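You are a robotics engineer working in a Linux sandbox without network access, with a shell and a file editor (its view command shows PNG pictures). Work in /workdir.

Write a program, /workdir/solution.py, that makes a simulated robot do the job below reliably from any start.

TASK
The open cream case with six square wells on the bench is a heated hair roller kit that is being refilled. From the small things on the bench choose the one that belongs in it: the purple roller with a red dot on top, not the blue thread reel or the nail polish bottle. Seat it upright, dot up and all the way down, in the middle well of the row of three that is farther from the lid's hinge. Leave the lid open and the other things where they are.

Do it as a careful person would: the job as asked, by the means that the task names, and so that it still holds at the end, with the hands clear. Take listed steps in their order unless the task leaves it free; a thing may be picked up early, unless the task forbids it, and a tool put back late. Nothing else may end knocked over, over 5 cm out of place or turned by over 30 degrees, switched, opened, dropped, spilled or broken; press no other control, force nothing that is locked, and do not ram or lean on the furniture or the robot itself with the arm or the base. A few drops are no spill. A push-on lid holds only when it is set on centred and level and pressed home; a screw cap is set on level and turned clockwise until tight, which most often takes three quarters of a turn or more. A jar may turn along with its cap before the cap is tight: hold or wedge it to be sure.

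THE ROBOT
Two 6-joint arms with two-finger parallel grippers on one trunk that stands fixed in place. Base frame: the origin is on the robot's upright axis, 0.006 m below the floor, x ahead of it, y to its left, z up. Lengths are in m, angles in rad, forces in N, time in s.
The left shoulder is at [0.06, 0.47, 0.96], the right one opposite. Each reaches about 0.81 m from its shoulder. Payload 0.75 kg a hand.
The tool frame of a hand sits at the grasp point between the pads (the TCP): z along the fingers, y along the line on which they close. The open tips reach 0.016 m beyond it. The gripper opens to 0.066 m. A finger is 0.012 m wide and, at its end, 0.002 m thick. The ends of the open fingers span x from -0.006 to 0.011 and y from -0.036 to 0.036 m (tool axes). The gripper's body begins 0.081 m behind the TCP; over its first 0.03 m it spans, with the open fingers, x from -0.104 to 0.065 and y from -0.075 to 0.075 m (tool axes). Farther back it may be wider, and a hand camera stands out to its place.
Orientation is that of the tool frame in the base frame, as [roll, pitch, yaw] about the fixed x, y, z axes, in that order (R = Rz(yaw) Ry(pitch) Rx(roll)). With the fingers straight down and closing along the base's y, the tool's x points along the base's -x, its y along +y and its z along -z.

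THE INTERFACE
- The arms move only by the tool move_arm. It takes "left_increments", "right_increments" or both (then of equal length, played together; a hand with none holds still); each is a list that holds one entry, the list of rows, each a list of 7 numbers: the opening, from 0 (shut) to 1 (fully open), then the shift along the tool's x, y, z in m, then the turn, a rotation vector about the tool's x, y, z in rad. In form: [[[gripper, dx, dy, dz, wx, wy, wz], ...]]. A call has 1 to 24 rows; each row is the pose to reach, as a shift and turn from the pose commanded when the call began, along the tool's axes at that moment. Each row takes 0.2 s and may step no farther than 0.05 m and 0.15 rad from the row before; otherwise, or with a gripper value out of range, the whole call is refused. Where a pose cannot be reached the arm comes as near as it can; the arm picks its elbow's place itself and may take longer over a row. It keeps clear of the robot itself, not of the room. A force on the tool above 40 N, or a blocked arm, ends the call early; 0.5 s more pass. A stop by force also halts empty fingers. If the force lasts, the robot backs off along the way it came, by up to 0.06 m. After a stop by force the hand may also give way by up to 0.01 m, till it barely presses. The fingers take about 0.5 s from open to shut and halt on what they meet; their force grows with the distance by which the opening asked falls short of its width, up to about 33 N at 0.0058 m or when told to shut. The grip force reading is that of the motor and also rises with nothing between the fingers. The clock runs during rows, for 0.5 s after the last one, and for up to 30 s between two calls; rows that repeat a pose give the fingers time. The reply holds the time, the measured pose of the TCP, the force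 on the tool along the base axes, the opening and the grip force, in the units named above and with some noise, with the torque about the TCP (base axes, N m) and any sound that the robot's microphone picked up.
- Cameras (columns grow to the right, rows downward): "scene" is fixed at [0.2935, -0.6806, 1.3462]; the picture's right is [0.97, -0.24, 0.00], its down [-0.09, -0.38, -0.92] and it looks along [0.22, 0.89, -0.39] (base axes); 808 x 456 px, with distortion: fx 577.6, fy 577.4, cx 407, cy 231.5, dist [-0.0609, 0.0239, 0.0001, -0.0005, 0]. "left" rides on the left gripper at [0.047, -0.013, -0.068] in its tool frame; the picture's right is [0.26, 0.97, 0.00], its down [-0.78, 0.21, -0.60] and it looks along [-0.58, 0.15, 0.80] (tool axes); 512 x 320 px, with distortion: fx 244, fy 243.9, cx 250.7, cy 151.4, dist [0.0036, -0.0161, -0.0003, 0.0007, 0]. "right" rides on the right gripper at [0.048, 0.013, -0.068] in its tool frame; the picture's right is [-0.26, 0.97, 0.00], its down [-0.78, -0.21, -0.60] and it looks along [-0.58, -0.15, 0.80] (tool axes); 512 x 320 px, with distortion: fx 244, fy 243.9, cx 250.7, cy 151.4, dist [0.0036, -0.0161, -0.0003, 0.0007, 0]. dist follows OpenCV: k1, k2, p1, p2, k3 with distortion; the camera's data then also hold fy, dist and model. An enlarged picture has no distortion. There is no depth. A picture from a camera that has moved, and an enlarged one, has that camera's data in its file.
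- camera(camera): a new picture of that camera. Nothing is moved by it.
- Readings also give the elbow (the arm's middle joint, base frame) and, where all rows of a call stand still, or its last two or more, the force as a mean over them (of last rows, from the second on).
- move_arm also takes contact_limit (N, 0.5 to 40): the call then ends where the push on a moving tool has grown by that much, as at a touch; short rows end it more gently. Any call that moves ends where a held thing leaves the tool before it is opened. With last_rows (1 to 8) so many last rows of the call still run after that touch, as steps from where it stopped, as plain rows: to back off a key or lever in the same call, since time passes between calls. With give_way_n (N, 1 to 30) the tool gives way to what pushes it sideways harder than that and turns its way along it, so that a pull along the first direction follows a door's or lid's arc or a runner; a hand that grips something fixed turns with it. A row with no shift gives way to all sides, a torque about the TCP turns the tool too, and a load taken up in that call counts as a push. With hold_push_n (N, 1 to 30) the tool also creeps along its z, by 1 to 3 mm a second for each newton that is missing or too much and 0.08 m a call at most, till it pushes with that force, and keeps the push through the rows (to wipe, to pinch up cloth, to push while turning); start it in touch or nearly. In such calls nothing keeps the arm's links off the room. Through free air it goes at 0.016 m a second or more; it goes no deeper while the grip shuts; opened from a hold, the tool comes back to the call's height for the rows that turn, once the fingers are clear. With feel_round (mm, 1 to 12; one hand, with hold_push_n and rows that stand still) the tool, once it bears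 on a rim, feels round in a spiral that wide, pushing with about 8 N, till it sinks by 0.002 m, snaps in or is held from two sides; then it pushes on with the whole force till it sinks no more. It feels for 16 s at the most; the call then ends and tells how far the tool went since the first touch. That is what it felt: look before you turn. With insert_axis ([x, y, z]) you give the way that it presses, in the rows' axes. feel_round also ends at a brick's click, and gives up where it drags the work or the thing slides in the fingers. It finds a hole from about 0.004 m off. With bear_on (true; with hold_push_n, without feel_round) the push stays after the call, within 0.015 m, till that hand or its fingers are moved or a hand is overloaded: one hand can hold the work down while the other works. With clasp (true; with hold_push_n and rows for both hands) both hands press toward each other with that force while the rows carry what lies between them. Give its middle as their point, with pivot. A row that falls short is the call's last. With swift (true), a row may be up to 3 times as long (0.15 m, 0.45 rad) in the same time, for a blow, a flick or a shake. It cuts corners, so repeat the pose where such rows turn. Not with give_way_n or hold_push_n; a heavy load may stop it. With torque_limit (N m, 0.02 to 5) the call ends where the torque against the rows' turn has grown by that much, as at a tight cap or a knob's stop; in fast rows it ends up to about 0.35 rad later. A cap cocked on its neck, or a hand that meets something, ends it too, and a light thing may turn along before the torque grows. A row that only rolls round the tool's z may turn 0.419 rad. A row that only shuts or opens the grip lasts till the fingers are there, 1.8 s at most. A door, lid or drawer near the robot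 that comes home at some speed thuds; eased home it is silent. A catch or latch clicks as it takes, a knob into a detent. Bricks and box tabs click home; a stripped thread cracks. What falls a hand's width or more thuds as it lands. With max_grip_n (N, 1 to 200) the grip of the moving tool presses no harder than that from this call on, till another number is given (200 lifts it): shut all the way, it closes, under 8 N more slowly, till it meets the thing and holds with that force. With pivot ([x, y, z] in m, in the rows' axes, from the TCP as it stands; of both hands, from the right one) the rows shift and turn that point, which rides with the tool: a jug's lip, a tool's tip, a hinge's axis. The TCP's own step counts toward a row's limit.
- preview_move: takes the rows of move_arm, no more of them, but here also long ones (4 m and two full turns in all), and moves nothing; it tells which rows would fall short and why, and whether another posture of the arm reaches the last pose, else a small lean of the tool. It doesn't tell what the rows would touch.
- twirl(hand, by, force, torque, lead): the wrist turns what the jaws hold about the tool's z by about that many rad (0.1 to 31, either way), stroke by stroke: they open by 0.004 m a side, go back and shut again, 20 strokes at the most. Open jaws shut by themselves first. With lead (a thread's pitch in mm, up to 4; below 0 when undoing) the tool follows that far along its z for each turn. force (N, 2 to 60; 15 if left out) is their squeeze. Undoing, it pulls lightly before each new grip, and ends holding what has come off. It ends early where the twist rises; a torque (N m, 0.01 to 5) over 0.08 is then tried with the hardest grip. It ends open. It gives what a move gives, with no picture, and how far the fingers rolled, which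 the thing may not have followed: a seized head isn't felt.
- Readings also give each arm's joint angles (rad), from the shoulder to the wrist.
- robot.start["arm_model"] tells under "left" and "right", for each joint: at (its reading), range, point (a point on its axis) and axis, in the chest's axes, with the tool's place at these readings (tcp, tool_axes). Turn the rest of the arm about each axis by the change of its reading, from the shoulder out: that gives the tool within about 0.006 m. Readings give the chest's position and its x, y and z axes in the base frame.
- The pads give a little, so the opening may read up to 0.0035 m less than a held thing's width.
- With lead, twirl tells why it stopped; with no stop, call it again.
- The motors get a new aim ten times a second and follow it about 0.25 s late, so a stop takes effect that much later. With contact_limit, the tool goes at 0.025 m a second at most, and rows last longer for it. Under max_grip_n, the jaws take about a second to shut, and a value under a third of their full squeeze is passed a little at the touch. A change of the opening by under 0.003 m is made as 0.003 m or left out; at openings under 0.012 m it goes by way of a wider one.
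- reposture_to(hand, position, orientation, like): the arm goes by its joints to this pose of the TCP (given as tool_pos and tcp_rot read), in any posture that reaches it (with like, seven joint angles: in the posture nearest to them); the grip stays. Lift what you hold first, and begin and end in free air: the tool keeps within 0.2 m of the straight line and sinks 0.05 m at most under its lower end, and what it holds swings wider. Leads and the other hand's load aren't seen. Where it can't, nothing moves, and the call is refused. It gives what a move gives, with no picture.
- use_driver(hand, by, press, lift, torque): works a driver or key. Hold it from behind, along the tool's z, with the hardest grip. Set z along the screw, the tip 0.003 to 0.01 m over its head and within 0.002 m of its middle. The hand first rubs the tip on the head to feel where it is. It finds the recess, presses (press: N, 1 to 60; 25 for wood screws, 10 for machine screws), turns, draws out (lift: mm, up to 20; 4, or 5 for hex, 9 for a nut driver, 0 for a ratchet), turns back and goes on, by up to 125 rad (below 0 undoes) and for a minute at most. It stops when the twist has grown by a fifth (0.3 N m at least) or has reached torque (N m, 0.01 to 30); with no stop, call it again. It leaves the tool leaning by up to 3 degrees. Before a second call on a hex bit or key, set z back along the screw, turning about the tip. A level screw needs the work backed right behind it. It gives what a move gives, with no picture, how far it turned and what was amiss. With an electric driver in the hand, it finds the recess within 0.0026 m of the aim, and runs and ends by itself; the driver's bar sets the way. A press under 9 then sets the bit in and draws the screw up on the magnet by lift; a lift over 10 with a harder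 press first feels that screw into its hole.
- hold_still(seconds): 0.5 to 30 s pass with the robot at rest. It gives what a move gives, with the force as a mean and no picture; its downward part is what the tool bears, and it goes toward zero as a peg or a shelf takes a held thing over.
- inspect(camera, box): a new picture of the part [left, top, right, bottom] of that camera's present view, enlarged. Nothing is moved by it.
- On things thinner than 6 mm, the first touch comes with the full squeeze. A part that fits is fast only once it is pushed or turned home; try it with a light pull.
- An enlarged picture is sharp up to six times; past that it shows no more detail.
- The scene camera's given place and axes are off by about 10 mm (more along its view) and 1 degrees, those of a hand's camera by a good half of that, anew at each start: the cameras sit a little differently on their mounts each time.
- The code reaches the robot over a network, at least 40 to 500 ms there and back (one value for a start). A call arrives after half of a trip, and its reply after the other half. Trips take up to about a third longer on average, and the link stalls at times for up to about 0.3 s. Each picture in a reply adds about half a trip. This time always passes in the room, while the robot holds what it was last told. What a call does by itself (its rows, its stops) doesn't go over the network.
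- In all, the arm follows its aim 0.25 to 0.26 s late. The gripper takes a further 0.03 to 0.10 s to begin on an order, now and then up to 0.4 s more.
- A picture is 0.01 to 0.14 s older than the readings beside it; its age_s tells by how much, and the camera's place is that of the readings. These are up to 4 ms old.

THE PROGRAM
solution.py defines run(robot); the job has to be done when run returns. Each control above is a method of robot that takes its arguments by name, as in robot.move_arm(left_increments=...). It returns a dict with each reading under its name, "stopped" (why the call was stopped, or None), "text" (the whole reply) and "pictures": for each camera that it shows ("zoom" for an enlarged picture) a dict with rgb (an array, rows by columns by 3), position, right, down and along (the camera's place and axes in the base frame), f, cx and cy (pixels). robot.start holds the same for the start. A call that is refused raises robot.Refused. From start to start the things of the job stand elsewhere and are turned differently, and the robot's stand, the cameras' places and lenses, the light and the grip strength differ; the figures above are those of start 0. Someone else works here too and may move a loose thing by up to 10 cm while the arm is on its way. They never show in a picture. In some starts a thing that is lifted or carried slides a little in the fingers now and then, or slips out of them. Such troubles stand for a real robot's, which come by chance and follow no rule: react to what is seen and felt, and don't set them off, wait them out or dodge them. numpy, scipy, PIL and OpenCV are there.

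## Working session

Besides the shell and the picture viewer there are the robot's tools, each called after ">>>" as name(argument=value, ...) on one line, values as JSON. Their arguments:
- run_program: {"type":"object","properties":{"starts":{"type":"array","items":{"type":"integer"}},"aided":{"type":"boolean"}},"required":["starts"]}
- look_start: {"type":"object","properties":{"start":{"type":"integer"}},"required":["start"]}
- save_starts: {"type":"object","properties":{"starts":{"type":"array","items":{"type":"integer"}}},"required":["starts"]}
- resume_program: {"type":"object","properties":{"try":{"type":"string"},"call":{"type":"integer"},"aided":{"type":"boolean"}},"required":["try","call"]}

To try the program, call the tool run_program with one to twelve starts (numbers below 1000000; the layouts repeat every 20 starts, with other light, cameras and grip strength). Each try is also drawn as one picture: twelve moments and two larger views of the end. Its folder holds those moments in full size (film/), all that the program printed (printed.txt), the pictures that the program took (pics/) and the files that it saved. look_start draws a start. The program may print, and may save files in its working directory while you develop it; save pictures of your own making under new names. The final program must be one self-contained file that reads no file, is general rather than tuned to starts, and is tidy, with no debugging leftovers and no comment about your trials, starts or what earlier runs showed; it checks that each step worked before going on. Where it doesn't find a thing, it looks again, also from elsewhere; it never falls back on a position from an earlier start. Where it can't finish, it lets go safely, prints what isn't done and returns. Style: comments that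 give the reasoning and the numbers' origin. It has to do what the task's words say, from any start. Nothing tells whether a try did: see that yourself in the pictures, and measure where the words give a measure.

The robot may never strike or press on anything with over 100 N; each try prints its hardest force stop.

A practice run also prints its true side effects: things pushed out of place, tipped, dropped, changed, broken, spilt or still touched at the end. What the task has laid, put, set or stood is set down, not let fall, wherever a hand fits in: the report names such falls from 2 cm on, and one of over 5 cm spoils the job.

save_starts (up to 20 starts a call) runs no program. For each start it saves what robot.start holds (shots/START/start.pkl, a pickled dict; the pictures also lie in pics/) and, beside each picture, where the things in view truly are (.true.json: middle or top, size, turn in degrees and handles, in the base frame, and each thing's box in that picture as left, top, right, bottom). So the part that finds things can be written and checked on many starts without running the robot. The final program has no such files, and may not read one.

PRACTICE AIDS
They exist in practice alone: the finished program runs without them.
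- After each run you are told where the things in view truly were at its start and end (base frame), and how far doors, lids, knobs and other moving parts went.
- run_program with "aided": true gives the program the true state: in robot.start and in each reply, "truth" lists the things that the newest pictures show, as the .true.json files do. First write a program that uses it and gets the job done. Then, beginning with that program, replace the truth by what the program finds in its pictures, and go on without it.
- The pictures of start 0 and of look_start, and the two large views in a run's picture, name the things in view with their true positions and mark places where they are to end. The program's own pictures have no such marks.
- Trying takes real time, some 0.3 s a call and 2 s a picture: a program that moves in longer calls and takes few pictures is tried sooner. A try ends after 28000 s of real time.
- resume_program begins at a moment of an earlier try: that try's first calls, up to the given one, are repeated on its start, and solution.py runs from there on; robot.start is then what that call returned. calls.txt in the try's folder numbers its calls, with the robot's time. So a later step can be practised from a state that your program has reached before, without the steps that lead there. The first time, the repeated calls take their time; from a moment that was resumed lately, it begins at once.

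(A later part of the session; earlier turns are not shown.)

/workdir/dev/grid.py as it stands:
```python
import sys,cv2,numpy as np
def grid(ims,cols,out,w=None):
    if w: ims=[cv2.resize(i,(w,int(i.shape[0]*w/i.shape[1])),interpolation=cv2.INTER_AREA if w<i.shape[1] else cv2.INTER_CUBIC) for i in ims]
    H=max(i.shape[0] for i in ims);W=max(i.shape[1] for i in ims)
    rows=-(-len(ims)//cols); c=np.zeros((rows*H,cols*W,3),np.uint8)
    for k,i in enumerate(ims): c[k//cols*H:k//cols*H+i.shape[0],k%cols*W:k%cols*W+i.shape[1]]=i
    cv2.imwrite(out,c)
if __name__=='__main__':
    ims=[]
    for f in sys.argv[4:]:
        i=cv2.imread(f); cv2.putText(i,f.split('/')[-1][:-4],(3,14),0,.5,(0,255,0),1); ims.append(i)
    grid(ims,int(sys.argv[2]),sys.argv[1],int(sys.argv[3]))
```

```bash
cd /workdir && for n in 30 1 3 8 13; do echo -n "$n: "; grep -E "PLAN|see_roller'|^!" runs/010_start$n/trace.txt | sed -E 's/\{.*//; s/#[0-9]+ \[.see_roller.\] roller [0-9. ]+\[[^]]*\]/R/; s/^! (\w+).*/!\1/; s/ 0\.0[0-9]+ \[.*//' | tr '\n' ' '; echo; done; awk '/GRIP left 0.066/{f=1} f' runs/010_start2/trace.txt | cut -c1-130 | head -16; cd dev; python grid.py a.png 3 560 ../runs/010_start2/film/0[3456]_* ../runs/010_start2/film/1*
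```

```text
30: R [1. 0.9] PLAN right bench 0.3+15.1 t40 R [1. 0.4] R [ 1.3 -6.4] PLAN left seats 3.8+0.8 t49 !pick R [0.6 0.3] R [ 1.1 -6.1] PLAN left seats 4.0+0.8 t49 R [0.4 0.2] R [ 1.4 -6.2] PLAN left seats 3.2+0.8 t45 
1: R [ 1.6 -2.7] PLAN left seats 10.9+0.0 t49 !pick R [ 1.2 -2.3] R [ 1.3 -2.6] PLAN left seats 8.4+0.8 t49 R [0.5 1.2] R [ 1.1 -2.4] PLAN left seats 5.2+0.8 t49 
3: R [ 1.1 -1.2] PLAN left seats 6.8+0.8 t40 R [ 0.4 -0.7] PLAN left seats 7.3+0.7 t25 
8: R [1.3 2. ] PLAN right bench 0.0+15.6 t29 R [11.6 56. ] R [11.1 56.2] R [10.9 56.2] PLAN right bench 6.4+17.6 t56 R [ 2.2 -2.6] PLAN left seats 4.6+0.8 t40 
13: R [ 1.7 -0.6] PLAN right bench 0.1+16.2 t35 R [-0.4 1.4] PLAN left seats 1.3+0.8 t40 
GRIP left 0.066 0.066
move l [ 449 126 1026] t50 s410 err [-0.3 0.3 1.5]
move l [ 420 160 1036] t5 s529 err [ 0.5 -0.2 1.5]
#20 ['seated'] roller 0.01 1.00 [502.4 128.3 887.8] [-0.6 -1.6]
#20 ['seated'] case 0.86 0.68 [534.8 109.1 894. ] [ 0.4 -0.9] OFF [-1.9 18.3 7.3] [-0.9 -0.7]
move l [ 409 117 1036] t5 s550 err [0.7 0.5 1.8]
#21 ['seated'] roller 0.03 1.00 [495.7 135.7 877.1] [0.2 1.7]
#21 ['seated'] case 0.84 0.73 [534.6 107. 895.7] [ 0.2 -0.4] OFF [-8.4 27.7 -4.9] [0. 2.1]
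move l [394 143 986] t5 s498 err [0.1 0.8 1.9]
#22 spot reel[370 -1]? roller[575 137]?
#22 roller None
move l [467 178 976] t9 s507 err [ 0.2 -0.1 0. ]
#23 spot roller[545 144]
#23 ['see_roller'] roller 0.64 1.00 [515.3 129.1 921.8] [-6. 53.]
move l [442 118 986] t5 s552 err [-0.4 -0.9 -0.7]
#24 spot roller[550 176]
```

View /workdir/dev/a.png

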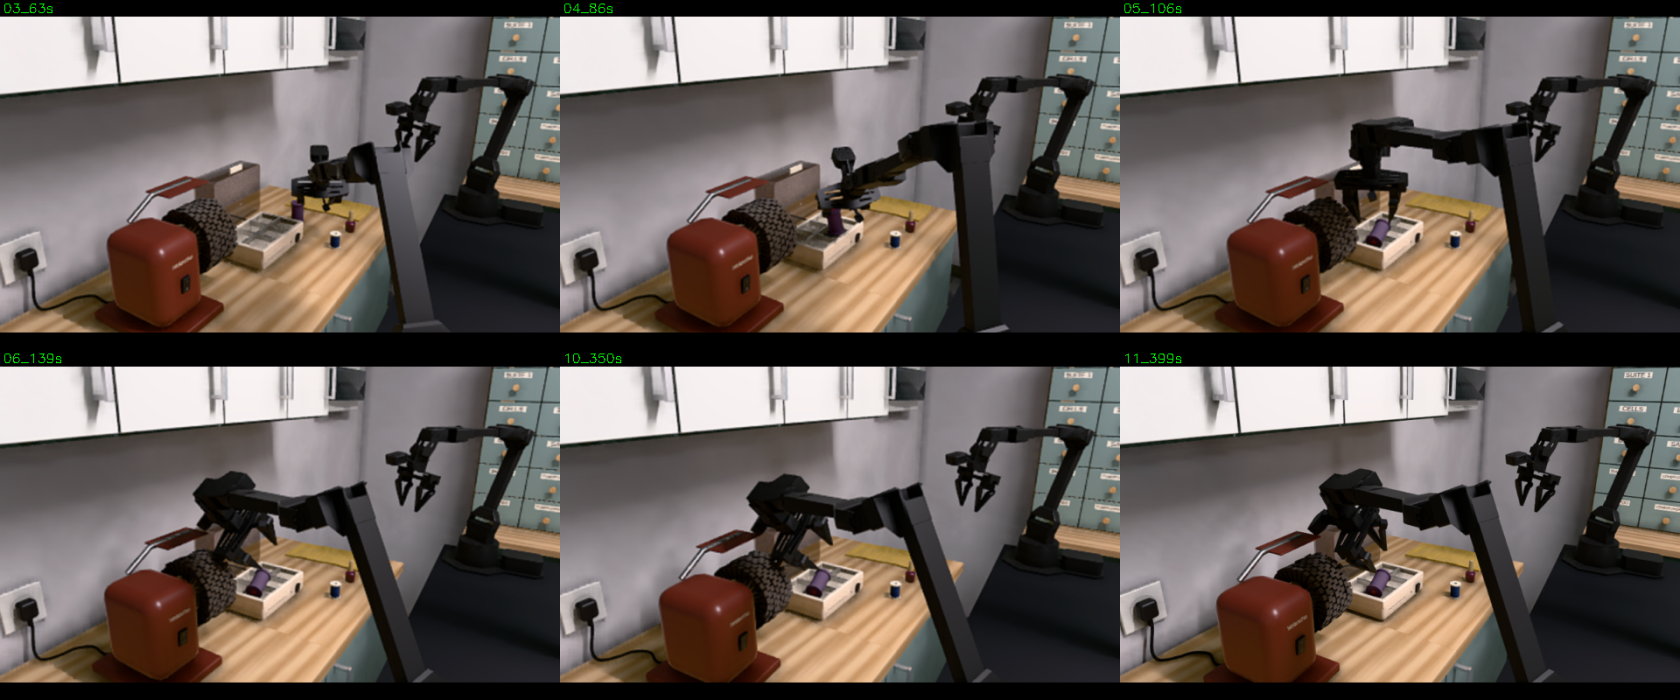

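```bash
cd /workdir && cat build.sh && wc -l src/*.py && cat src/a_head.py src/c_arm.py
```

```text
#!/bin/sh
cd /workdir; cat src/*.py > solution.py
[ "$1" = final ] || cat dev/trace.py >> solution.py
python -c "import solution"; rm -rf __pycache__
  122 src/a_head.py
  146 src/b1_view.py
   45 src/b2_fingers.py
  113 src/b3_case.py
  132 src/b4_roller.py
  170 src/c_arm.py
  283 src/d_plan.py
  383 src/e_job.py
 1394 total
"""Seat the purple hair roller in the front middle well of the heated roller case.

The scene camera gives the layout; the hand cameras give the fine positions. The
arms' readings are some millimetres and degrees off, so each fine move is worked
out within one picture: roller against fingertips, or roller against well. Where
the arm next to the case cannot reach the roller, the other arm first stands it
on a free spot between them.

Lengths are in m and angles in rad.
"""
from contextlib import suppress
from dataclasses import dataclass, field
from functools import lru_cache
from itertools import islice, product

import cv2
import numpy as np
from scipy.optimize import least_squares
from scipy.spatial.transform import Rotation

UP = np.array([0.0, 0.0, 1.0])
DEG = np.pi / 180

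# The shapes below were measured in enlarged pictures.
# Roller frame: origin in the middle of the foot, z toward the dot.
ROLLER_HEIGHT = 0.064
ROLLER_RADIUS = 0.021       # of the two flanges
ROLLER_WAIST = 0.0187       # mean radius of the ribbed body
FLANGE = 0.004              # thickness
DOT_RADIUS = 0.006
# Case frame: origin in the middle at the rim's height, x toward the hinge, z up.
CASE_HALF = np.array([0.070, 0.100])
CASE_HEIGHT = 0.058
RIM_WIDTH = 0.0105
RIM_ROUNDING = 0.0025
FOOT_ROUNDING = 0.008
STRIP_HALF = 0.0025         # the metal strips on the dividers, at x = 0 and y = +-STRIP_Y
STRIP_Y = 0.0297
WELL_DEPTH = 0.014
WELL = np.array([-0.031, 0.0, -WELL_DEPTH])     # floor of the middle well away from the hinge
FULL_OPENING = 0.066


class Trouble(Exception):
    """A step did not work; the text says which."""


class CaseLost(Trouble):
    """The case has to be looked for anew."""


# ---------------------------------------------------------------- geometry

def unit(v):
    return v / np.maximum(np.linalg.norm(v, axis=-1, keepdims=True), 1e-12)


def turn(rotvec):
    return cv2.Rodrigues(np.asarray(rotvec, float))[0]


def rotvec_of(rot):
    return Rotation.from_matrix(rot).as_rotvec()


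def angle_between(a, b):
    return float(np.arctan2(np.linalg.norm(np.cross(a, b)), np.dot(a, b)))


def turn_onto(a, b):
    """The smallest rotation that takes direction a to direction b."""
    return turn(unit(np.cross(a, b)) * angle_between(a, b))


def bearing(v):
    return float(np.arctan2(v[1], v[0]))


@dataclass
class Pose:
    """A frame: its origin and its axes (the columns of rot) in a parent frame."""
    pos: np.ndarray
    rot: np.ndarray

    def __call__(self, points):
        return np.asarray(points) @ self.rot.T + self.pos

    def __matmul__(self, child):
        return Pose(self(child.pos), self.rot @ child.rot)

    @property
    def z(self):
        return self.rot[:, 2]

    def inverse(self):
        return Pose(-self.pos @ self.rot, self.rot.T)

    def shifted(self, by):
        return Pose(self.pos + by, self.rot)

    def turned(self, rotvec):
        """Turned about its own axes."""
        return Pose(self.pos, self.rot @ turn(rotvec))

    def toward(self, goal, share):
        return Pose(self.pos + share * (goal.pos - self.pos),
                    turn(share * rotvec_of(goal.rot @ self.rot.T)) @ self.rot)

    def gap(self, other):
        """Distance and angle to another pose."""
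        return (np.linalg.norm(other.pos - self.pos),
                np.linalg.norm(rotvec_of(other.rot @ self.rot.T)))


STILL = Pose(np.zeros(3), np.eye(3))


def hand_rot(heading, tilt):
    """Fingers leaning from straight down toward the heading; they close along a level line."""
    return turn(heading * UP) @ turn([0.0, np.pi - tilt, 0.0])


# ---------------------------------------------------------------- arms

# The arm is 0.606 m long to the wrist. The straighter it is, the larger a force its
# friction feigns; at the second figure that alone comes to 35 of the 40 N that stop it.
EASY_STRETCH, MAX_STRETCH = 0.555, 0.586


class Arm:
    """One arm: its kinematics, its last readings, and moves that allow for joint friction."""

    # A joint rests this far behind its command, on the side that it came from (from the
    # readings after reversals). At the shoulder that makes 30 mm of dead travel at the tool.
    LAG = np.array([0.0026, 0.022, 0.009, 0.002, 0.004, 0.003])

    def __init__(self, robot, side):
        self.robot, self.side = robot, side
        model = robot.start["arm_model"][side]
        chest = Pose(np.array(robot.start["chest position"]), np.array(robot.start["chest axes"]).T)
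        self.real = [j for j, axis in enumerate(model["axis"]) if np.any(axis)]
        self.zero = np.array(model["at"])[self.real]
        self.limits = np.array(model["range"])[self.real]
        self.points = chest(np.array(model["point"])[self.real])
        self.axes = unit(np.array(model["axis"])[self.real] @ chest.rot.T)
        self.tool = chest @ Pose(np.array(model["tcp"]), turn(rotvec_of(np.array(model["tool_axes"]).T)))
        self.shoulder = self.points[1]
        # What the pictures show the readings to be off by: true pose = shift @ reading @ twist.
        self.shift = self.twist = STILL
        self.hand_length = np.linalg.norm(self.tool.pos - self.points[4])
        self.asked_opening = FULL_OPENING
        self.read(robot.start)
        self.aim = self.joints + self.LAG * [0, 1, 0, 0, 0, 0]      # the joints' command
        self.mount = Fit(STILL, 0.0, 0.0)   # the tool in its camera's frame
        self.view_of(robot.start["pictures"][side])

    @property
    def camera(self):
        return self.pose @ self.mount.pose.inverse()

    def view_of(self, picture):
        """A picture of the hand's camera, placed by way of the fingers in it and with them masked."""
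        view = View(picture)
        if self.mount.share < 0.9 and self.opening > FULL_OPENING - 0.002:
            given = view.pose.inverse() @ self.reading
            self.mount = max(self.mount, find_tool(view, given, self.opening), key=Fit.merit)
        view.pose = self.camera
        view.hide(self.mount.pose, Fingers(view, self.opening).solids())
        return view

    def look(self):
        return self.view_of(self.robot.camera(camera=self.side)["pictures"][self.side])

    def calibrate(self, pose):
        """Correct the readings and the kinematics from now on, given where the tool truly is."""
        self.points = self.points + pose.pos - self.pose.pos
        self.tool = Pose(self.tool.pos + pose.pos - self.pose.pos, self.tool.rot @ self.pose.rot.T @ pose.rot)
        self.shift = STILL.shifted(pose.pos - self.reading.pos)
        self.twist = Pose(np.zeros(3), self.reading.rot.T @ pose.rot)
        self.pose = pose

    def read(self, reply):
        self.reading = Pose(np.array(reply[self.side + "_tool_pos"]),
                            Rotation.from_euler("xyz", reply[self.side + "_tcp_rot"]).as_matrix())
        self.pose = self.shift @ self.reading @ self.twist
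        # The pose is read more finely than the joints, so they are derived from it.
        self.joints = self.solve(self.pose, np.array(reply[self.side + "_joint angles"])[self.real])
        self.opening = reply[self.side + "_opening"]

    def forward(self, joints):
        """The tool's pose and Jacobian at these joint angles."""
        link, axes, points = STILL, [], []
        for angle, point, axis in zip(joints - self.zero, self.points, self.axes):
            rot = turn(angle * axis)
            axes.append(link.rot @ axis)
            points.append(link(point))
            link = link @ Pose(point - rot @ point, rot)
        tool = link @ self.tool
        return tool, np.hstack([np.cross(axes, tool.pos - points), axes]).T

    def solve(self, goal, joints):
        """Joint angles near the given ones that bring the tool to the goal, or close to it."""
        for _ in range(30):
            tool, jacobian = self.forward(joints)
            error = np.r_[goal.pos - tool.pos, rotvec_of(goal.rot @ tool.rot.T)]
            if np.abs(error).max() < 2e-5:
                break
            step = np.linalg.solve(jacobian.T @ jacobian + 1e-5 * np.eye(6), jacobian.T @ error)
            joints = joints + step * min(1.0, 0.3 / np.abs(step).max())
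        return joints

    def stretch(self, pose):
        """Distance from the shoulder to the wrist with the tool at this pose."""
        reading = self.shift.inverse() @ pose @ self.twist.inverse()
        return np.linalg.norm(reading.pos - self.hand_length * reading.z - self.shoulder)

    def within_reach(self, pose):
        """The pose, drawn in toward the shoulder at its height if it would overstretch the arm."""
        for _ in range(3):
            excess = max(self.stretch(pose) - MAX_STRETCH, 0)
            pose = pose.shifted(excess * unit((self.shoulder - pose.pos) * [1, 1, 0]))
        return pose

    def can_roll_to(self, pose):
        """Whether the joints stay in range as the hand turns from pointing down to this pose."""
        start = Pose(pose.pos - self.hand_length * (pose.z + UP), hand_rot(self.heading_to(pose.pos), 0.0))
        if start.gap(pose)[1] < 100 * DEG:
            return True
        joints = self.zero
        for share in np.linspace(0, 1, 7):
            rot = start.toward(pose, share).rot
            joints = self.solve(Pose(pose.pos + self.hand_length * (rot[:, 2] - pose.z), rot), joints)
        return bool(np.all((joints > self.limits[:, 0] + 0.15) & (joints < self.limits[:, 1] - 0.15)))

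    def heading_to(self, point):
        return bearing(point - self.shoulder)

    def send(self, steps):
        """Play poses given in the frame of the present command."""
        rows = [[self.asked_opening / FULL_OPENING, *map(float, step.pos), *map(float, rotvec_of(step.rot))]
                for step in (self.twist @ step @ self.twist.inverse() for step in steps)]
        reply = self.robot.move_arm(**{self.side + "_increments": [rows]})
        self.read(reply)
        if reply["stopped"]:
            self.aim = self.joints      # a stop makes the measured pose the commanded one
            raise Trouble(f"the {self.side} arm {reply['stopped']}")

    def holds(self):
        """Shut on the roller, the opening reads 39 to 42 mm."""
        return self.asked_opening == 0 and 0.033 < self.opening < 0.047

    def grip(self, opening):
        self.asked_opening = opening
        self.send([STILL])

    def lag(self, pose, sense):
        """The joints' lag when moving in this sense. Lifting, the shoulder's grows with its lever."""
        lag = np.sign(sense) * self.LAG
        lag[1] -= (sense[1] < 0) * 0.08 * (self.stretch(pose) - 0.55)
        return lag

    def move(self, *goals, step=0.025):
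        """Go straight from goal to goal, `step` a row, leading each joint by its lag."""
        path = [self.pose]
        for goal in goals:
            distance, angle = path[-1].gap(goal)
            count = int(max(distance / step, angle / (4 * step))) + 1
            path += [path[-1].toward(goal, (k + 1) / count) for k in range(count)]
        path.insert(-1, path[-2].toward(path[-1], 0.7))     # ease in, so that the arm does not swing on

        joints, run = self.joints, np.zeros(6)
        lag = np.clip(self.aim - joints, -self.LAG - 0.02, self.LAG + 0.02)     # more than LAG while it presses
        aims = [joints + lag]
        for pose in map(self.within_reach, path[1:]):
            change = self.solve(pose, joints) - joints
            joints = joints + change
            run = np.where(run * change < 0, 0.0, run) + change     # travel since the last reversal
            lag = np.where(np.abs(run) > 0.001, self.lag(pose, run), lag)
            # Taking up the lag may make a row longer than the 0.05 m and 0.15 rad allowed.
            distance, angle = self.forward(aims[-1])[0].gap(self.forward(joints + lag)[0])
            count = int(max(distance / 0.042, angle / 0.135)) + 1
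            aims += list(np.linspace(aims[-1], joints + lag, count + 1)[1:])

        commands = [self.forward(aim)[0] for aim in aims]
        for first in range(0, len(commands) - 1, 24):
            origin = commands[first].inverse()
            self.send([origin @ command for command in commands[first + 1:first + 25]])
        # Rows count from a command that is never told. Where a joint has run, its lag is a second clue to it.
        self.aim = self.solve(commands[-1], self.joints)
        self.aim += 0.5 * (np.abs(run) > 0.004) * np.clip(self.joints + lag - self.aim, -0.01, 0.01)
```

```bash
cd /workdir && cat src/d_plan.py
```

```text
# ---------------------------------------------------------------- planning

PAD = np.array([0.002, 0.0, 0.006])     # middle of the pads in the tool frame
APPROACH = 0.06     # a grasp starts this far back along the fingers: the tips are then above the roller
CLEAR = 0.11        # and this far back they are above all small things


@lru_cache
def hand_points(side, opening):
    """Points on the edges of the hand's parts, in the tool frame."""
    def block(front, back):
        """A block from one rectangle (x0, x1, y0, y1, z) to another."""
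        points = []
        for x0, x1, y0, y1, z in np.linspace(front, back, int(abs(front[4] - back[4]) / 0.012) + 2):
            points += [(x, y, z) for x in np.linspace(x0, x1, int((x1 - x0) / 0.02) + 2)
                       for y in np.linspace(y0, y1, int((y1 - y0) / 0.02) + 2)]
        return np.array(points)

    y = opening / 2
    knuckle = (-0.026, 0.026, y + 0.003, y + 0.026, -0.038)
    finger = np.vstack([block((-0.003, 0.011, y, y + 0.003, 0.016), knuckle),
                        block(knuckle, (-0.020, 0.020, y + 0.003, y + 0.026, -0.068))])
    rail = block((-0.020, 0.020, -0.075, 0.075, -0.068), (-0.028, 0.028, -0.075, 0.075, -0.090))
    camera = block((0.042, 0.064, 0.003, 0.026, -0.066), (0.042, 0.064, 0.003, 0.026, -0.089))
    bracket = block((-0.110, -0.070, -0.022, 0.022, -0.081), (-0.118, -0.070, -0.022, 0.022, -0.115))
    wrist = block((-0.025, 0.025, -0.025, 0.025, -0.150), (-0.030, 0.030, -0.030, 0.030, -0.160))
    mirror = np.array([1, -1, 1])
    return np.vstack([finger, finger * mirror, rail, camera * mirror if side == "left" else camera,
                      bracket, wrist])


def box_distance(points, low, high):
    """Distance of points from a box, negative inside."""
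    beyond = np.maximum(np.subtract(low, points), np.subtract(points, high))
    return np.linalg.norm(np.maximum(beyond, 0), axis=-1) + np.minimum(beyond.max(axis=-1), 0)


@dataclass
class Layout:
    """What stands on the bench: the case, and the feet of the other small things by name."""
    case: Pose
    others: dict
    failed_grasps: list = field(default_factory=list)

    # Radius and height of the upright cylinders that make up each small thing.
    SHAPES = {"reel": [(0.015, 0.040)], "bottle": [(0.018, 0.034), (0.008, 0.066)]}

    @property
    def bench(self):
        return self.case.pos[2] - CASE_HEIGHT

    def gaps(self, points):
        """How near any of the points comes to each thing on the bench."""
        local = self.case.inverse()(points)
        x, y = CASE_HALF
        gaps = {"case": box_distance(local, (-x - 0.01, -y, -CASE_HEIGHT), (x, y, 0)).min(),    # with its switch
                "lid": box_distance(local, (x - 0.01, -y, -0.02), (x + 0.1, y, 0.15)).min()}
        for name, foot in self.others.items():
            around = np.c_[np.linalg.norm(points[:, :2] - foot[:2], axis=1), points[:, 2] - self.bench]
            gaps[name] = min(box_distance(around, (-1, -1), shape).min() for shape in self.SHAPES[name])
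        return gaps

    def clearance(self, points):
        """How near any of the points comes to anything on the bench, or to the bench, which may be grazed."""
        return min(points[:, 2].min() - self.bench + 0.006, *self.gaps(points).values())


def backed_off(pose, distance):
    """The pose drawn back and up, steeply enough that a flat hand rises too."""
    return pose.shifted(distance * unit(0.3 * UP - pose.z))


def upright(foot):
    return STILL.shifted(foot)


def stands(roller):
    return angle_between(roller.z, UP) < 10 * DEG


def easy_pose(arm, toward, reach, height):
    """The hand pointing down, in its arm's plane, `reach` from the shoulder toward a point."""
    heading = arm.heading_to(toward)
    place = arm.shoulder[:2] + reach * np.array([np.cos(heading), np.sin(heading)])
    return Pose(np.r_[place, height], hand_rot(heading, 12 * DEG))


def viewing_pose(arm, layout, target, distance, swing):
    """A pose at least `distance` short of the target that shows it just beyond the fingertips.

    The hand stays above the small things and below whatever hangs over the bench.
    """
    points = hand_points(arm.side, FULL_OPENING)
    sight = arm.mount.pose.inverse().z
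    for back in np.arange(distance, 0.5, 0.03):
        for tilt in np.arange(5, 36, 5) * DEG:
            rot = hand_rot(arm.heading_to(target) + swing, tilt)
            pose = Pose(target - back * rot @ sight, rot)
            if (arm.stretch(pose) < EASY_STRETCH and 0.12 < pose.pos[2] - layout.bench < 0.215
                    and layout.clearance(pose(points)) > 0.04):
                return pose
    return None


@dataclass
class Grasp:
    """A hand's pose round the roller, and what it costs. Costs are squares of how far from ideal it is."""
    pose: Pose
    opening: float  # of the fingers on their way in and out
    cost: float


def grasps(roller, heading, tilt, height, cost=0.0):
    """Wide and narrow grasps `height` above the roller's foot; heading and tilt count in its frame."""
    rot = hand_rot(heading, tilt)
    pose = roller @ Pose(height * UP - rot @ PAD, rot)
    return [Grasp(pose, FULL_OPENING, cost), Grasp(pose, 0.056, cost + 0.7), Grasp(pose, 0.050, cost + 5)]


def posture_cost(arm, pose):
    """Best is a hand that points down and outward, unrolled, in the plane of a bent arm."""
    heading = arm.heading_to(pose.pos)
    outward, sideways = np.array([[np.cos(heading), np.sin(heading), 0], [-np.sin(heading), np.cos(heading), 0]])
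    if pose.z[2] > -0.2 or pose.z @ outward < -0.4:
        return np.inf
    stretch = arm.stretch(pose.shifted(0.025 * UP))
    if stretch > MAX_STRETCH:
        return np.inf
    return ((pose.z @ sideways / 0.3) ** 2 + 1.5 * (1 - pose.rot[:, 1] @ sideways)
            + (max(stretch - EASY_STRETCH, 0) / 0.012) ** 2)


def clearance_cost(arm, layout, grasp):
    """Grows as the hand, on its way in, comes within 25 mm of anything; under 4 mm is out."""
    points = hand_points(arm.side, grasp.opening)
    gap = layout.clearance(np.vstack([backed_off(grasp.pose, back)(points) for back in (0, 0.02, 0.04, 0.07, CLEAR)]))
    return np.inf if gap < 0.004 else (max(0.025 - gap, 0) / 0.007) ** 2


def best_grasp(arm, layout, options):
    """The cheapest of these grasps for this arm; its cost is infinite if none will do."""
    for grasp in options:
        grasp.cost += posture_cost(arm, grasp.pose)
    best = Grasp(STILL, FULL_OPENING, np.inf)
    for grasp in sorted(options, key=lambda option: option.cost):
        if grasp.cost >= best.cost:
            break
        grasp.cost += clearance_cost(arm, layout, grasp)
        # A grasp may fail once by chance; from the second time on, others are preferred.
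        failures = sum(np.all(np.less(grasp.pose.gap(pose), (0.02, 15 * DEG))) for pose in layout.failed_grasps)
        grasp.cost += 10 * max(failures - 1, 0)
        if grasp.cost < best.cost and arm.can_roll_to(grasp.pose):
            best = grasp
    return best


# Tilted by about 30 degrees, the hand's camera sees the well past the roller. Much less
# brings the hand to the open lid, much more hides the case.
SEATING_TILTS = range(25, 51, 5)
# With their costs. Higher leaves less room to slide; the low ones are for getting it out of a corner.
GRIP_HEIGHTS = {0.038: 0.0, 0.046: 0.7, 0.054: 4.0, 0.028: 4.0, 0.018: 6.0, 0.008: 10.0}


def hold_cost(degrees, height):
    return ((abs(degrees) - 30) / 20) ** 2 + GRIP_HEIGHTS[height]


def overflight_cost(layout, start, end):
    """Grows as a roller carried from start to end passes over things that it could drop on."""
    track = np.linspace(start, end, 20)
    track[:, 2] = layout.bench + 0.035
    return sum((6 if name in layout.others else 3) * np.clip(1 - gap / 0.035, 0, 1)
               for name, gap in layout.gaps(track).items())


def free_spots(seater, layout, middle):
    """Free places on the bench, each with the cost of going on from there to the well.

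    The bench top is convex, so any place between things that stand on it is on it too.
    """
    corners = layout.case([(sx * CASE_HALF[0], sy * CASE_HALF[1], 0) for sx in (-1, 1) for sy in (-1, 1)])
    known = np.vstack([corners, middle, *layout.others.values()])[:, :2]
    hull = cv2.convexHull(known.astype(np.float32))
    spots = []
    for x, y in product(*(np.arange(min(values), max(values), 0.018) for values in known.T)):
        spot = np.array([x, y, layout.bench])
        room = layout.clearance(np.array([spot + 0.05 * UP])) - ROLLER_RADIUS
        if cv2.pointPolygonTest(hull, (x, y), True) > -0.01 and room > 0.02:
            heading = seater.heading_to(spot)
            options = [grasp for swing, tilt, height in product((-20, 0, 20), SEATING_TILTS, (0.038, 0.046))
                       for grasp in grasps(upright(spot), heading + swing * DEG, tilt * DEG, height,
                                           hold_cost(tilt, height))]
            onward = min(best_grasp(seater, layout, options).cost, 25)
            legs = [(middle, spot), (spot, layout.case(WELL))]
            way = sum(overflight_cost(layout, *leg) + np.linalg.norm(leg[1] - leg[0]) / 0.05 for leg in legs)
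            spots.append((spot, onward + way))
    return spots


@dataclass
class Transfer:
    """One trip of the roller in one hand: into the well, or else to a better place on the bench."""
    arm: Arm
    take: Grasp
    put: Grasp
    seats: bool

    @property
    def cost(self):
        return self.take.cost + self.put.cost


def bench_grasps(arm, spots, tilt, height, leans):
    """Ways to put down a roller held like this, leaning by any of these angles."""
    options = []
    for (spot, cost), lean, swing in product(spots, leans, np.arange(-180, 180, 20) * DEG):
        if np.sin(tilt - lean) * np.cos(swing) < -0.4:
            continue
        rot = turn((arm.heading_to(spot) + swing) * UP) @ turn([0.0, lean, 0.0])
        middle = spot + (ROLLER_HEIGHT / 2 * np.cos(lean) + ROLLER_RADIUS * abs(np.sin(lean))) * UP
        if abs(lean) > 45 * DEG:    # laid with its foot away from the shoulder, it is easiest to stand up next
            cost += 60 + 25 * np.sign(lean) * np.cos(swing)
        options += grasps(Pose(middle - rot @ Roller.MIDDLE, rot), 0.0, tilt, height, cost + 3 + 3 * (lean != 0))
    return options


def plan_transfer(arm, seater, layout, roller, spots):
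    """This arm's cheapest next step with the roller, or None.

    A roller that does not stand is stood up. It tips only beyond 33 degrees, so it may be
    let go leaning by 15. If even that is out of reach, it is laid down the other way round.
    """
    takes = []
    for degrees in range(10, 76, 5) if stands(roller) else range(-140, 141, 10):
        for height in GRIP_HEIGHTS:
            options = [grasp for heading in np.arange(0, 360, 10) * DEG
                       for grasp in grasps(roller, heading, degrees * DEG, height, hold_cost(degrees, height))]
            takes.append((best_grasp(arm, layout, options), degrees, height))

    well = layout.case(WELL)
    best, least = None, np.inf
    for take, degrees, height in sorted(takes, key=lambda entry: entry[0].cost):
        tilt = degrees * DEG
        ways = []
        if arm is seater and degrees in SEATING_TILTS:
            ways.append((True, grasps(upright(well), arm.heading_to(well), tilt, height)))
        leans = np.sign(tilt) * np.array([0] if stands(roller) else [0, 15, 90]) * DEG
        promising = [(spot, cost) for spot, cost in spots if take.cost + cost + 3 < least]
        ways.append((False, bench_grasps(arm, promising, tilt, height, leans)))
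        for seats, options in ways:
            put = best_grasp(arm, layout, [grasp for grasp in options if take.cost + grasp.cost < least])
            if take.cost + put.cost < least:
                best, least = Transfer(arm, take, put, seats), take.cost + put.cost
    return best


def carry_route(layout, points, start, end, least_lift):
    """Waypoints from above `start` to above `end` for the hand and its load (`points`).

    It is the cheapest chain of places on a grid across the straight way. Going round things
    is preferred to going over them: close to the bare bench, a load can do least harm.
    """
    sideways = unit(np.cross(UP, end.pos - start.pos))
    level = max(start.pos[2], end.pos[2]) + least_lift
    grid = np.array([detour * sideways + lift * UP
                     for detour in np.arange(-6, 7) * 0.015 for lift in np.arange(6) * 0.015])
    steps = (np.linalg.norm(grid[:, None] - grid, axis=2) / 0.025) ** 4
    stages = np.linspace(0, 1, int(start.gap(end)[0] / 0.018) + 2)
    costs, routes = np.zeros(len(grid)), [[]] * len(grid)
    for share in stages:
        straight = start.toward(end, share)
        poses = [straight.shifted(offset + (level - straight.pos[2]) * UP) for offset in grid]
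        routes = [routes[before] + [pose] for before, pose in zip(np.argmin(costs + steps, axis=1), poses)]
        costs = np.min(costs + steps, axis=1) + grid[:, 2] / 0.03
        for k, pose in enumerate(poses):
            costs[k] += overflight_cost(layout, pose(PAD), pose(PAD)) / 2
            # On the move the arm strays by up to 13 mm.
            costs[k] += (max(0.017 - layout.clearance(pose(points)), 0) / 0.002) ** 2
        if share in (0, 1):
            costs[np.any(grid[:, :2], axis=1)] = np.inf
    return routes[np.argmin(costs)]
```

```bash
cd /workdir && cat src/e_job.py
```

```text
# ---------------------------------------------------------------- the job

def levelled(case):
    return Pose(case.pos, turn(bearing(case.rot[:, 0]) * UP))


def same_case(one, other):
    """Two sightings may differ by what a hand's misread direction, up to 6 degrees, does to each."""
    distance, angle = one.gap(other)
    return distance < 0.06 and angle < 15 * DEG


def hand_twist(sightings):
    """How a hand is turned from its reading, from pairs of (tool pose, case as seen from there).

    With the right turn the case is level in all sightings, and at one place.
    """
    def misfit(twist):
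        cases = [tool.turned(twist) @ tool.inverse() @ case for tool, case in sightings]
        return np.hstack([twist / (3 * DEG)] + [case.z[:2] / DEG for case in cases]
                         + [(case.pos - cases[-1].pos) / 0.004 for case in cases])

    return least_squares(misfit, np.zeros(3)).x


def is_seated(roller):
    """For a roller in the case frame. It has 7 mm of play; on a divider it would be 14 mm up or lean by 19 degrees."""
    off = roller.pos - WELL
    return np.abs(off[:2]).max() < 0.012 and abs(off[2]) < 0.006 and stands(roller)


class Job:
    GOOD_CASE = 0.64    # a right fit has 0.7 to 0.9 of its outline on edges, a wrong one under 0.6
    SHARP = 0.36        # vagueness of a close look from above, which is good to 10 mm

    def __init__(self, robot):
        self.robot = robot
        self.arms = [Arm(robot, side) for side in ("left", "right")]
        self.arm = self.arms[0]     # the one at work
        self.seater = None          # the one nearer to the case
        self.layout = None
        self.roller_place = None    # where the roller was last seen or left
        self.vagueness = dict.fromkeys(Layout.SHAPES, 0.8)      # see note_others
        self.calibrated = set()
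        self.setbacks = 0

    # ---- looking

    def nearest_arm(self, place):
        return min(self.arms, key=lambda arm: np.linalg.norm(place - arm.shoulder))

    def withdraw(self, arm):
        pose = easy_pose(arm, self.layout.case.pos, 0.3, self.layout.bench + 0.22)
        if np.linalg.norm(arm.pose.pos - self.layout.case.pos) < np.linalg.norm(pose.pos - self.layout.case.pos) - 0.02 \
                or np.linalg.norm((arm.pose.pos - arm.shoulder)[:2]) > 0.4:
            arm.move(pose)

    def view(self, arm, target, distance, swing=0.0):
        """Bring a hand's camera to a target, with the other arm out of the way; None if it cannot get there."""
        pose = viewing_pose(arm, self.layout, target, distance, swing)
        if pose is None:
            return None
        self.withdraw(self.arms[arm is self.arms[0]])
        self.arm = arm
        arm.asked_opening = FULL_OPENING
        arm.move(pose)
        return arm.look()

    def note_others(self, view):
        """Keep the places of the reel and the bottle, which the hands must stay clear of."""
        for name, (place, whole) in spot_things(view, self.layout.case).items():
            sight = place - view.pose.pos
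            vagueness = sight @ sight / -sight[2]     # how far a misread direction moves the place, per rad
            if name != "roller" and whole and vagueness < max(self.vagueness[name], self.SHARP):
                self.layout.others[name], self.vagueness[name] = place, vagueness

    def first_glimpses(self):
        """Pictures to look for the case in: from where the hands are, then turning each arm across the front."""
        for arm in self.arms:
            yield arm, arm.look()
        for side, arm in product((0.0, 0.5, -0.5), self.arms):
            arm.move(easy_pose(arm, np.array([0.5, side, 0.0]), 0.33, arm.shoulder[2] + 0.125))
            yield arm, arm.look()

    def survey_case(self):
        """Find the case, and by two views of it that agree, how the seating hand is misread."""
        for arm, view in self.first_glimpses():
            fit = search_case(view)
            case = view.pose @ fit.pose
            seater = self.nearest_arm(case.pos)
            sightings = [(arm.pose, case)] if arm is seater and fit.share > self.GOOD_CASE else []
            for distance, swing in ((0.19, 0), (0.27, 20), (0.19, -20)):
                if fit.share < 0.5:
                    break
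                self.layout = Layout(levelled(case), self.layout.others if self.layout else {})
                view = self.view(seater, case.pos, distance, swing * DEG)
                if view is None:
                    continue
                fit = search_case(view)
                if fit.share > self.GOOD_CASE:
                    case = view.pose @ fit.pose
                    sightings = [seen for seen in sightings if same_case(seen[1], case)] + [(seater.pose, case)]
                if len(sightings) > 1:
                    seater.calibrate(seater.pose.turned(hand_twist(sightings)))
                    view.pose = seater.camera
                    self.seater, self.layout.case = seater, levelled(view.pose @ fit.pose)
                    self.calibrated.add(seater)
                    self.note_others(view)
                    return
        raise Trouble("the case was not found")

    def ready(self, arm):
        """Before the second arm works, match its readings to the first one's by a look at the case."""
        if arm not in self.calibrated:
            self.calibrated.add(arm)
            view = self.view(arm, self.layout.case.pos, 0.19)
            fit = view and fit_case(view, view.pose.inverse() @ self.layout.case, (0.02, 5 * DEG))
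            if fit and fit.share > 0.6:     # from the side, fewer edges show
                view.pose = self.layout.case @ fit.pose.inverse()
                arm.calibrate(view.pose @ arm.mount.pose)
                self.note_others(view)
        return arm

    def places_to_look(self, name):
        """Where a small thing may be: where the scene camera shows it, then all over the bench near the case."""
        if name == "roller" and self.roller_place is not None:
            yield self.roller_place
        for hands_away in (False, True):
            for arm in self.arms if hands_away else ():
                self.withdraw(arm)
            seen = spot_things(View(self.robot.camera(camera="scene")["pictures"]["scene"]), self.layout.case)
            if name in seen:
                yield seen[name][0]
        inward = -np.sign(self.layout.case.inverse()(self.seater.shoulder)[1])
        for x, y in ((-0.16, 0.18), (-0.02, 0.2), (-0.16, 0.0), (-0.1, 0.35), (0.08, 0.3), (-0.2, -0.15), (0, 0)):
            yield self.layout.case((x, inward * y, -CASE_HEIGHT))

    def locate_others(self):
        for name in Layout.SHAPES:
            for place in islice(self.places_to_look(name), 4 if self.vagueness[name] > self.SHARP else 0):
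                view = self.view(self.ready(self.nearest_arm(place)), place + 0.03 * UP, 0.16)
                if view:
                    self.note_others(view)
                if self.vagueness[name] < self.SHARP:
                    break

    def see_roller(self, arm, place):
        """The roller's pose from a close look near a place, or None if it is not there."""
        for swing in (0, 0, 35, -35, 60):
            view = self.view(self.ready(arm), place + 0.03 * UP, 0.16, swing * DEG)
            seen = spot_things(view, self.layout.case) if view else {}
            if "roller" not in seen:
                return None
            aimed_at, place = place, seen["roller"][0]
            fit = search_roller(view, place + 0.027 * UP)
            sense = dot_sense(view, fit.pose) if fit else 0
            if sense:
                view.hide(fit.pose, Roller.SOLIDS)
                self.note_others(view)
                roller = view.pose @ fit.pose
                middle, axis = roller(Roller.MIDDLE), sense * roller.z
                if abs(axis[2]) > np.cos(13 * DEG):     # less lean than that is the hand's misreading
                    axis = np.sign(axis[2]) * UP
                if np.linalg.norm(place - aimed_at) < 0.08:
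                    self.roller_place = middle - Roller.MIDDLE
                    return Roller.placed(middle, axis)
        return None

    def locate_roller(self):
        """The roller's pose, as the hand then at work sees it."""
        for place in self.places_to_look("roller"):
            # Up to 0.7 m the seating arm can take the roller itself.
            near = np.linalg.norm((place - self.seater.shoulder)[:2]) < 0.7
            roller = self.see_roller(self.seater if near else self.nearest_arm(place), place)
            if roller:
                return roller
        raise Trouble("the roller was not found")

    def seated(self):
        """Whether one picture from above shows the roller, dot up, at the bottom of its well."""
        if self.roller_place is None or np.linalg.norm((self.roller_place - self.layout.case(WELL))[:2]) > 0.035:
            return False
        for swing in (0, 20):
            view = self.view(self.seater, self.layout.case.pos, 0.19, swing * DEG)
            if view is None:
                continue
            case = view.pose.inverse() @ self.layout.case
            roller = fit_roller(view, case @ upright(WELL), (0.02, 15 * DEG), 0.018)
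            dot_up = dot_sense(view, roller.pose) > 0
            view.hide(roller.pose, Roller.SOLIDS)
            case = fit_case(view, case, (0.008, 2 * DEG))
            if roller.share > 0.55 and case.share > self.GOOD_CASE:
                return dot_up and is_seated(case.pose.inverse() @ roller.pose)
        return False

    # ---- handling

    def held_roller(self, view, hold):
        """The roller in the tool frame, looked at anew, since it may slide in the fingers."""
        if not self.arm.holds():
            raise Trouble("the roller is not in the fingers")
        mount = self.arm.mount.pose
        down = -UP @ self.arm.pose.rot
        fit = max((fit_roller(view, mount @ hold.shifted(slide * down), (0.01, 3 * DEG), 0.009)
                   for slide in (0.0, 0.012, 0.024, 0.036)), key=Fit.merit)
        return mount.inverse() @ fit.pose if fit.share > 0.4 else hold

    def pick(self, take, roller):
        """Take the roller, correcting by pictures on the way in; returns its pose in the tool frame."""
        arm, goal = self.arm, take.pose
        arm.asked_opening = take.opening
        arm.move(backed_off(goal, CLEAR), backed_off(goal, APPROACH))
        # A large shift means that the roller was moved. If it recurs, the hand is misread in this posture.
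        leeway = min(0.02 + 0.012 * self.setbacks, 0.045)
        for look in range(6):
            view = arm.look()
            fit = fit_roller(view, view.pose.inverse() @ roller, (0.02, 3 * DEG), 0.024)
            shift = (view.pose @ fit.pose)(Roller.MIDDLE) - roller(Roller.MIDDLE)
            if fit.share < 0.4 or fit.seen < 0.25 or np.linalg.norm(shift) > leeway:
                raise Trouble("the roller is no longer where it was")
            goal, roller = goal.shifted(shift), view.pose @ fit.pose
            distance = arm.pose.gap(goal)[0]
            if distance < 0.002 + 0.001 * look:
                arm.grip(0.0)
                return self.held_roller(arm.look(), goal.inverse() @ roller)
            room = take.opening / 2 - ROLLER_RADIUS
            if look < 2 and distance > 0.03 and abs(goal.inverse()(arm.pose.pos)[1]) > room:
                arm.move(backed_off(goal, APPROACH), step=0.012)
            else:
                arm.move(*([backed_off(goal, 0.7 * APPROACH)] if distance > 0.03 else []), goal, step=0.012)
        raise Trouble("the fingers did not get round the roller")

    def carry(self, hold, end, least_lift):
        """Carry the roller to above the tool pose `end`; returns how it is held then."""
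        arm = self.arm
        if stands(arm.pose @ hold):
            points = np.vstack([hand_points(arm.side, 2 * ROLLER_RADIUS), *map(hold, Roller.SOLIDS)])
            route = carry_route(self.layout, points, arm.pose, end, least_lift)
        else:   # a wide turn needs room, and goes by the unrolled wrist to stay within its range
            between = easy_pose(arm, end.pos, 0.52, self.layout.bench + 0.15)
            route = [backed_off(arm.pose, CLEAR), between, backed_off(end, CLEAR), end.shifted(least_lift * UP)]
        arm.move(route[0])
        lifted = self.held_roller(arm.look(), hold)
        slide = Roller.lowest(arm.pose @ hold) - Roller.lowest(arm.pose @ lifted)
        arm.move(*(pose.shifted(max(slide, 0) * UP) for pose in (route if slide > 0.005 else route[1:])))
        return self.held_roller(arm.look(), lifted)

    def release(self, opening):
        self.arm.grip(opening)
        self.arm.move(backed_off(self.arm.pose, APPROACH), backed_off(self.arm.pose, CLEAR), step=0.015)

    def touch_down(self, pose):
        """From a pose with the roller just about down, go on till it sinks no more.

        The soft arm presses with about 0.4 N for each millimetre that it falls short.
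        """
        arm = self.arm
        arm.move(pose, step=0.008)
        for _ in range(7):
            height = arm.pose.pos[2]
            arm.move(Pose(np.r_[pose.pos[:2], height - 0.005], pose.rot), step=0.008)
            if height - arm.pose.pos[2] < 0.002:
                return
        raise Trouble("the roller did not come to rest")

    def set_down(self, hold, put, surface):
        self.touch_down(put.shifted((surface - Roller.lowest(put @ hold)) * UP))
        self.roller_place = (self.arm.pose @ hold)(Roller.MIDDLE) - Roller.MIDDLE

    def seat(self, hold):
        """Steer the roller's foot to above the well, into it, and onto its floor, by roller and case in one picture."""
        def foot(slack=(0.005, 1.5 * DEG), least_share=0.5):
            """Where the foot is seen, counted from the middle of the well's floor."""
            nonlocal hold, case
            view = arm.look()
            hold = self.held_roller(view, hold)
            view.hide(arm.mount.pose @ hold, Roller.SOLIDS)
            fit = fit_case(view, view.pose.inverse() @ case, slack)
            if fit.share > least_share:     # low, because the hand's shadow dulls the edges
                case = view.pose @ fit.pose
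            return case.inverse()((arm.pose @ hold).pos) - WELL

        def pose_for(place):
            return Pose(case(WELL + place) - rot @ hold.pos, rot)

        arm, case = self.arm, self.layout.case
        foot((0.01, 3 * DEG), 0.5 if self.setbacks > 1 else 0.58)
        if case is self.layout.case:
            raise CaseLost("the well is not where it was")
        # The roller has 6.5 mm of play. If it comes down on a divider even so, it is tried a little to each side.
        for aim in np.vstack([np.zeros((2, 3)), circle(0.006, 0, 4)]):
            rot = turn_onto((arm.pose @ hold).z, case.z) @ arm.pose.rot
            for look in range(5):
                above = pose_for(aim + (WELL_DEPTH + 0.009) * UP)
                rise = above.pos[2] - arm.pose.pos[2]
                arm.move(*([arm.pose.shifted(rise * UP)] if rise > 0.005 else []), above, step=0.008)
                if np.abs(foot() - aim)[:2].max() < 0.002 + 0.0005 * look:
                    break
            arm.move(pose_for(aim + 0.004 * UP), step=0.008)
            if foot()[2] < WELL_DEPTH - 0.003:
                self.touch_down(pose_for(aim))
                if foot()[2] < 0.005:
                    self.roller_place = self.layout.case(WELL)
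                    return
        raise Trouble("the roller did not go down into the well")

    def choose_transfer(self, patience):
        """Find the roller and plan its next trip, which the hand that makes it must have seen itself."""
        roller = self.locate_roller()
        for may_switch in (True, False):
            spots = free_spots(self.seater, self.layout, roller(Roller.MIDDLE))
            plans = [plan_transfer(arm, self.seater, self.layout, roller, spots)
                     for arm in (self.arms if may_switch else [self.arm])]
            plan = min(filter(None, plans), key=lambda plan: plan.cost - patience * plan.seats, default=None)
            if plan is None:
                raise Trouble("no hand can get at the roller")
            if plan.arm is self.arm:
                return plan, roller
            roller = self.see_roller(plan.arm, self.roller_place)
            if roller is None:
                raise Trouble("the roller is no longer where it was")

    def transfer(self, plan, roller):
        self.layout.failed_grasps.append(plan.take.pose)
        hold = self.pick(plan.take, roller)
        self.layout.failed_grasps.clear()
        taken_at = self.arm.pose
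        # The roller's foot gives the bench's height best, unless it stood on something.
        surface = Roller.lowest(taken_at @ hold)
        try:
            if plan.seats:
                hold = self.carry(hold, plan.put.pose, WELL_DEPTH + 0.02)
                self.seat(hold)
            else:
                hold = self.carry(hold, plan.put.pose, 0.02)
                self.set_down(hold, plan.put.pose, min(surface, self.layout.bench + 0.003))
        except Trouble:
            self.roller_place = np.r_[self.arm.pose.pos[:2], self.layout.bench]
            if self.arm.holds():
                self.set_down(self.carry(hold, taken_at, 0.02), taken_at, surface)
            raise
        self.release(plan.put.opening)

    def stand_back(self):
        """After trouble: free the working hand and raise it above the things on the bench."""
        arm = self.arm
        if arm.holds():
            arm.grip(0.056)
        if self.layout and arm.pose.pos[2] < self.layout.bench + 0.14:
            arm.move(backed_off(arm.pose, 0.08), step=0.015)

    def do(self):
        """Work until the roller is seen seated; returns None then, or else the last trouble."""
        trouble, trips = CaseLost("the case was not found"), 0
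        for _ in range(16):
            try:
                if trouble:
                    self.stand_back()
                if isinstance(trouble, CaseLost) or self.seater is None:
                    self.survey_case()
                    self.locate_others()
                trouble = None
                if self.seated():
                    self.withdraw(self.seater)
                    return None
                self.transfer(*self.choose_transfer(4 * trips))
                trips += 1
            except (Trouble, self.robot.Refused) as error:
                print(f"Starting over: {error}.")
                trouble = error
                self.setbacks += 1
        return trouble or "the roller did not end in its well"


def run(robot):
    job = Job(robot)
    trouble = job.do()
    if trouble:
        with suppress(Trouble, robot.Refused):
            job.stand_back()
        print(f"Not done: the roller is not seated in its well ({trouble}).")
    else:
        print("The roller is seated in the front middle well.")
```

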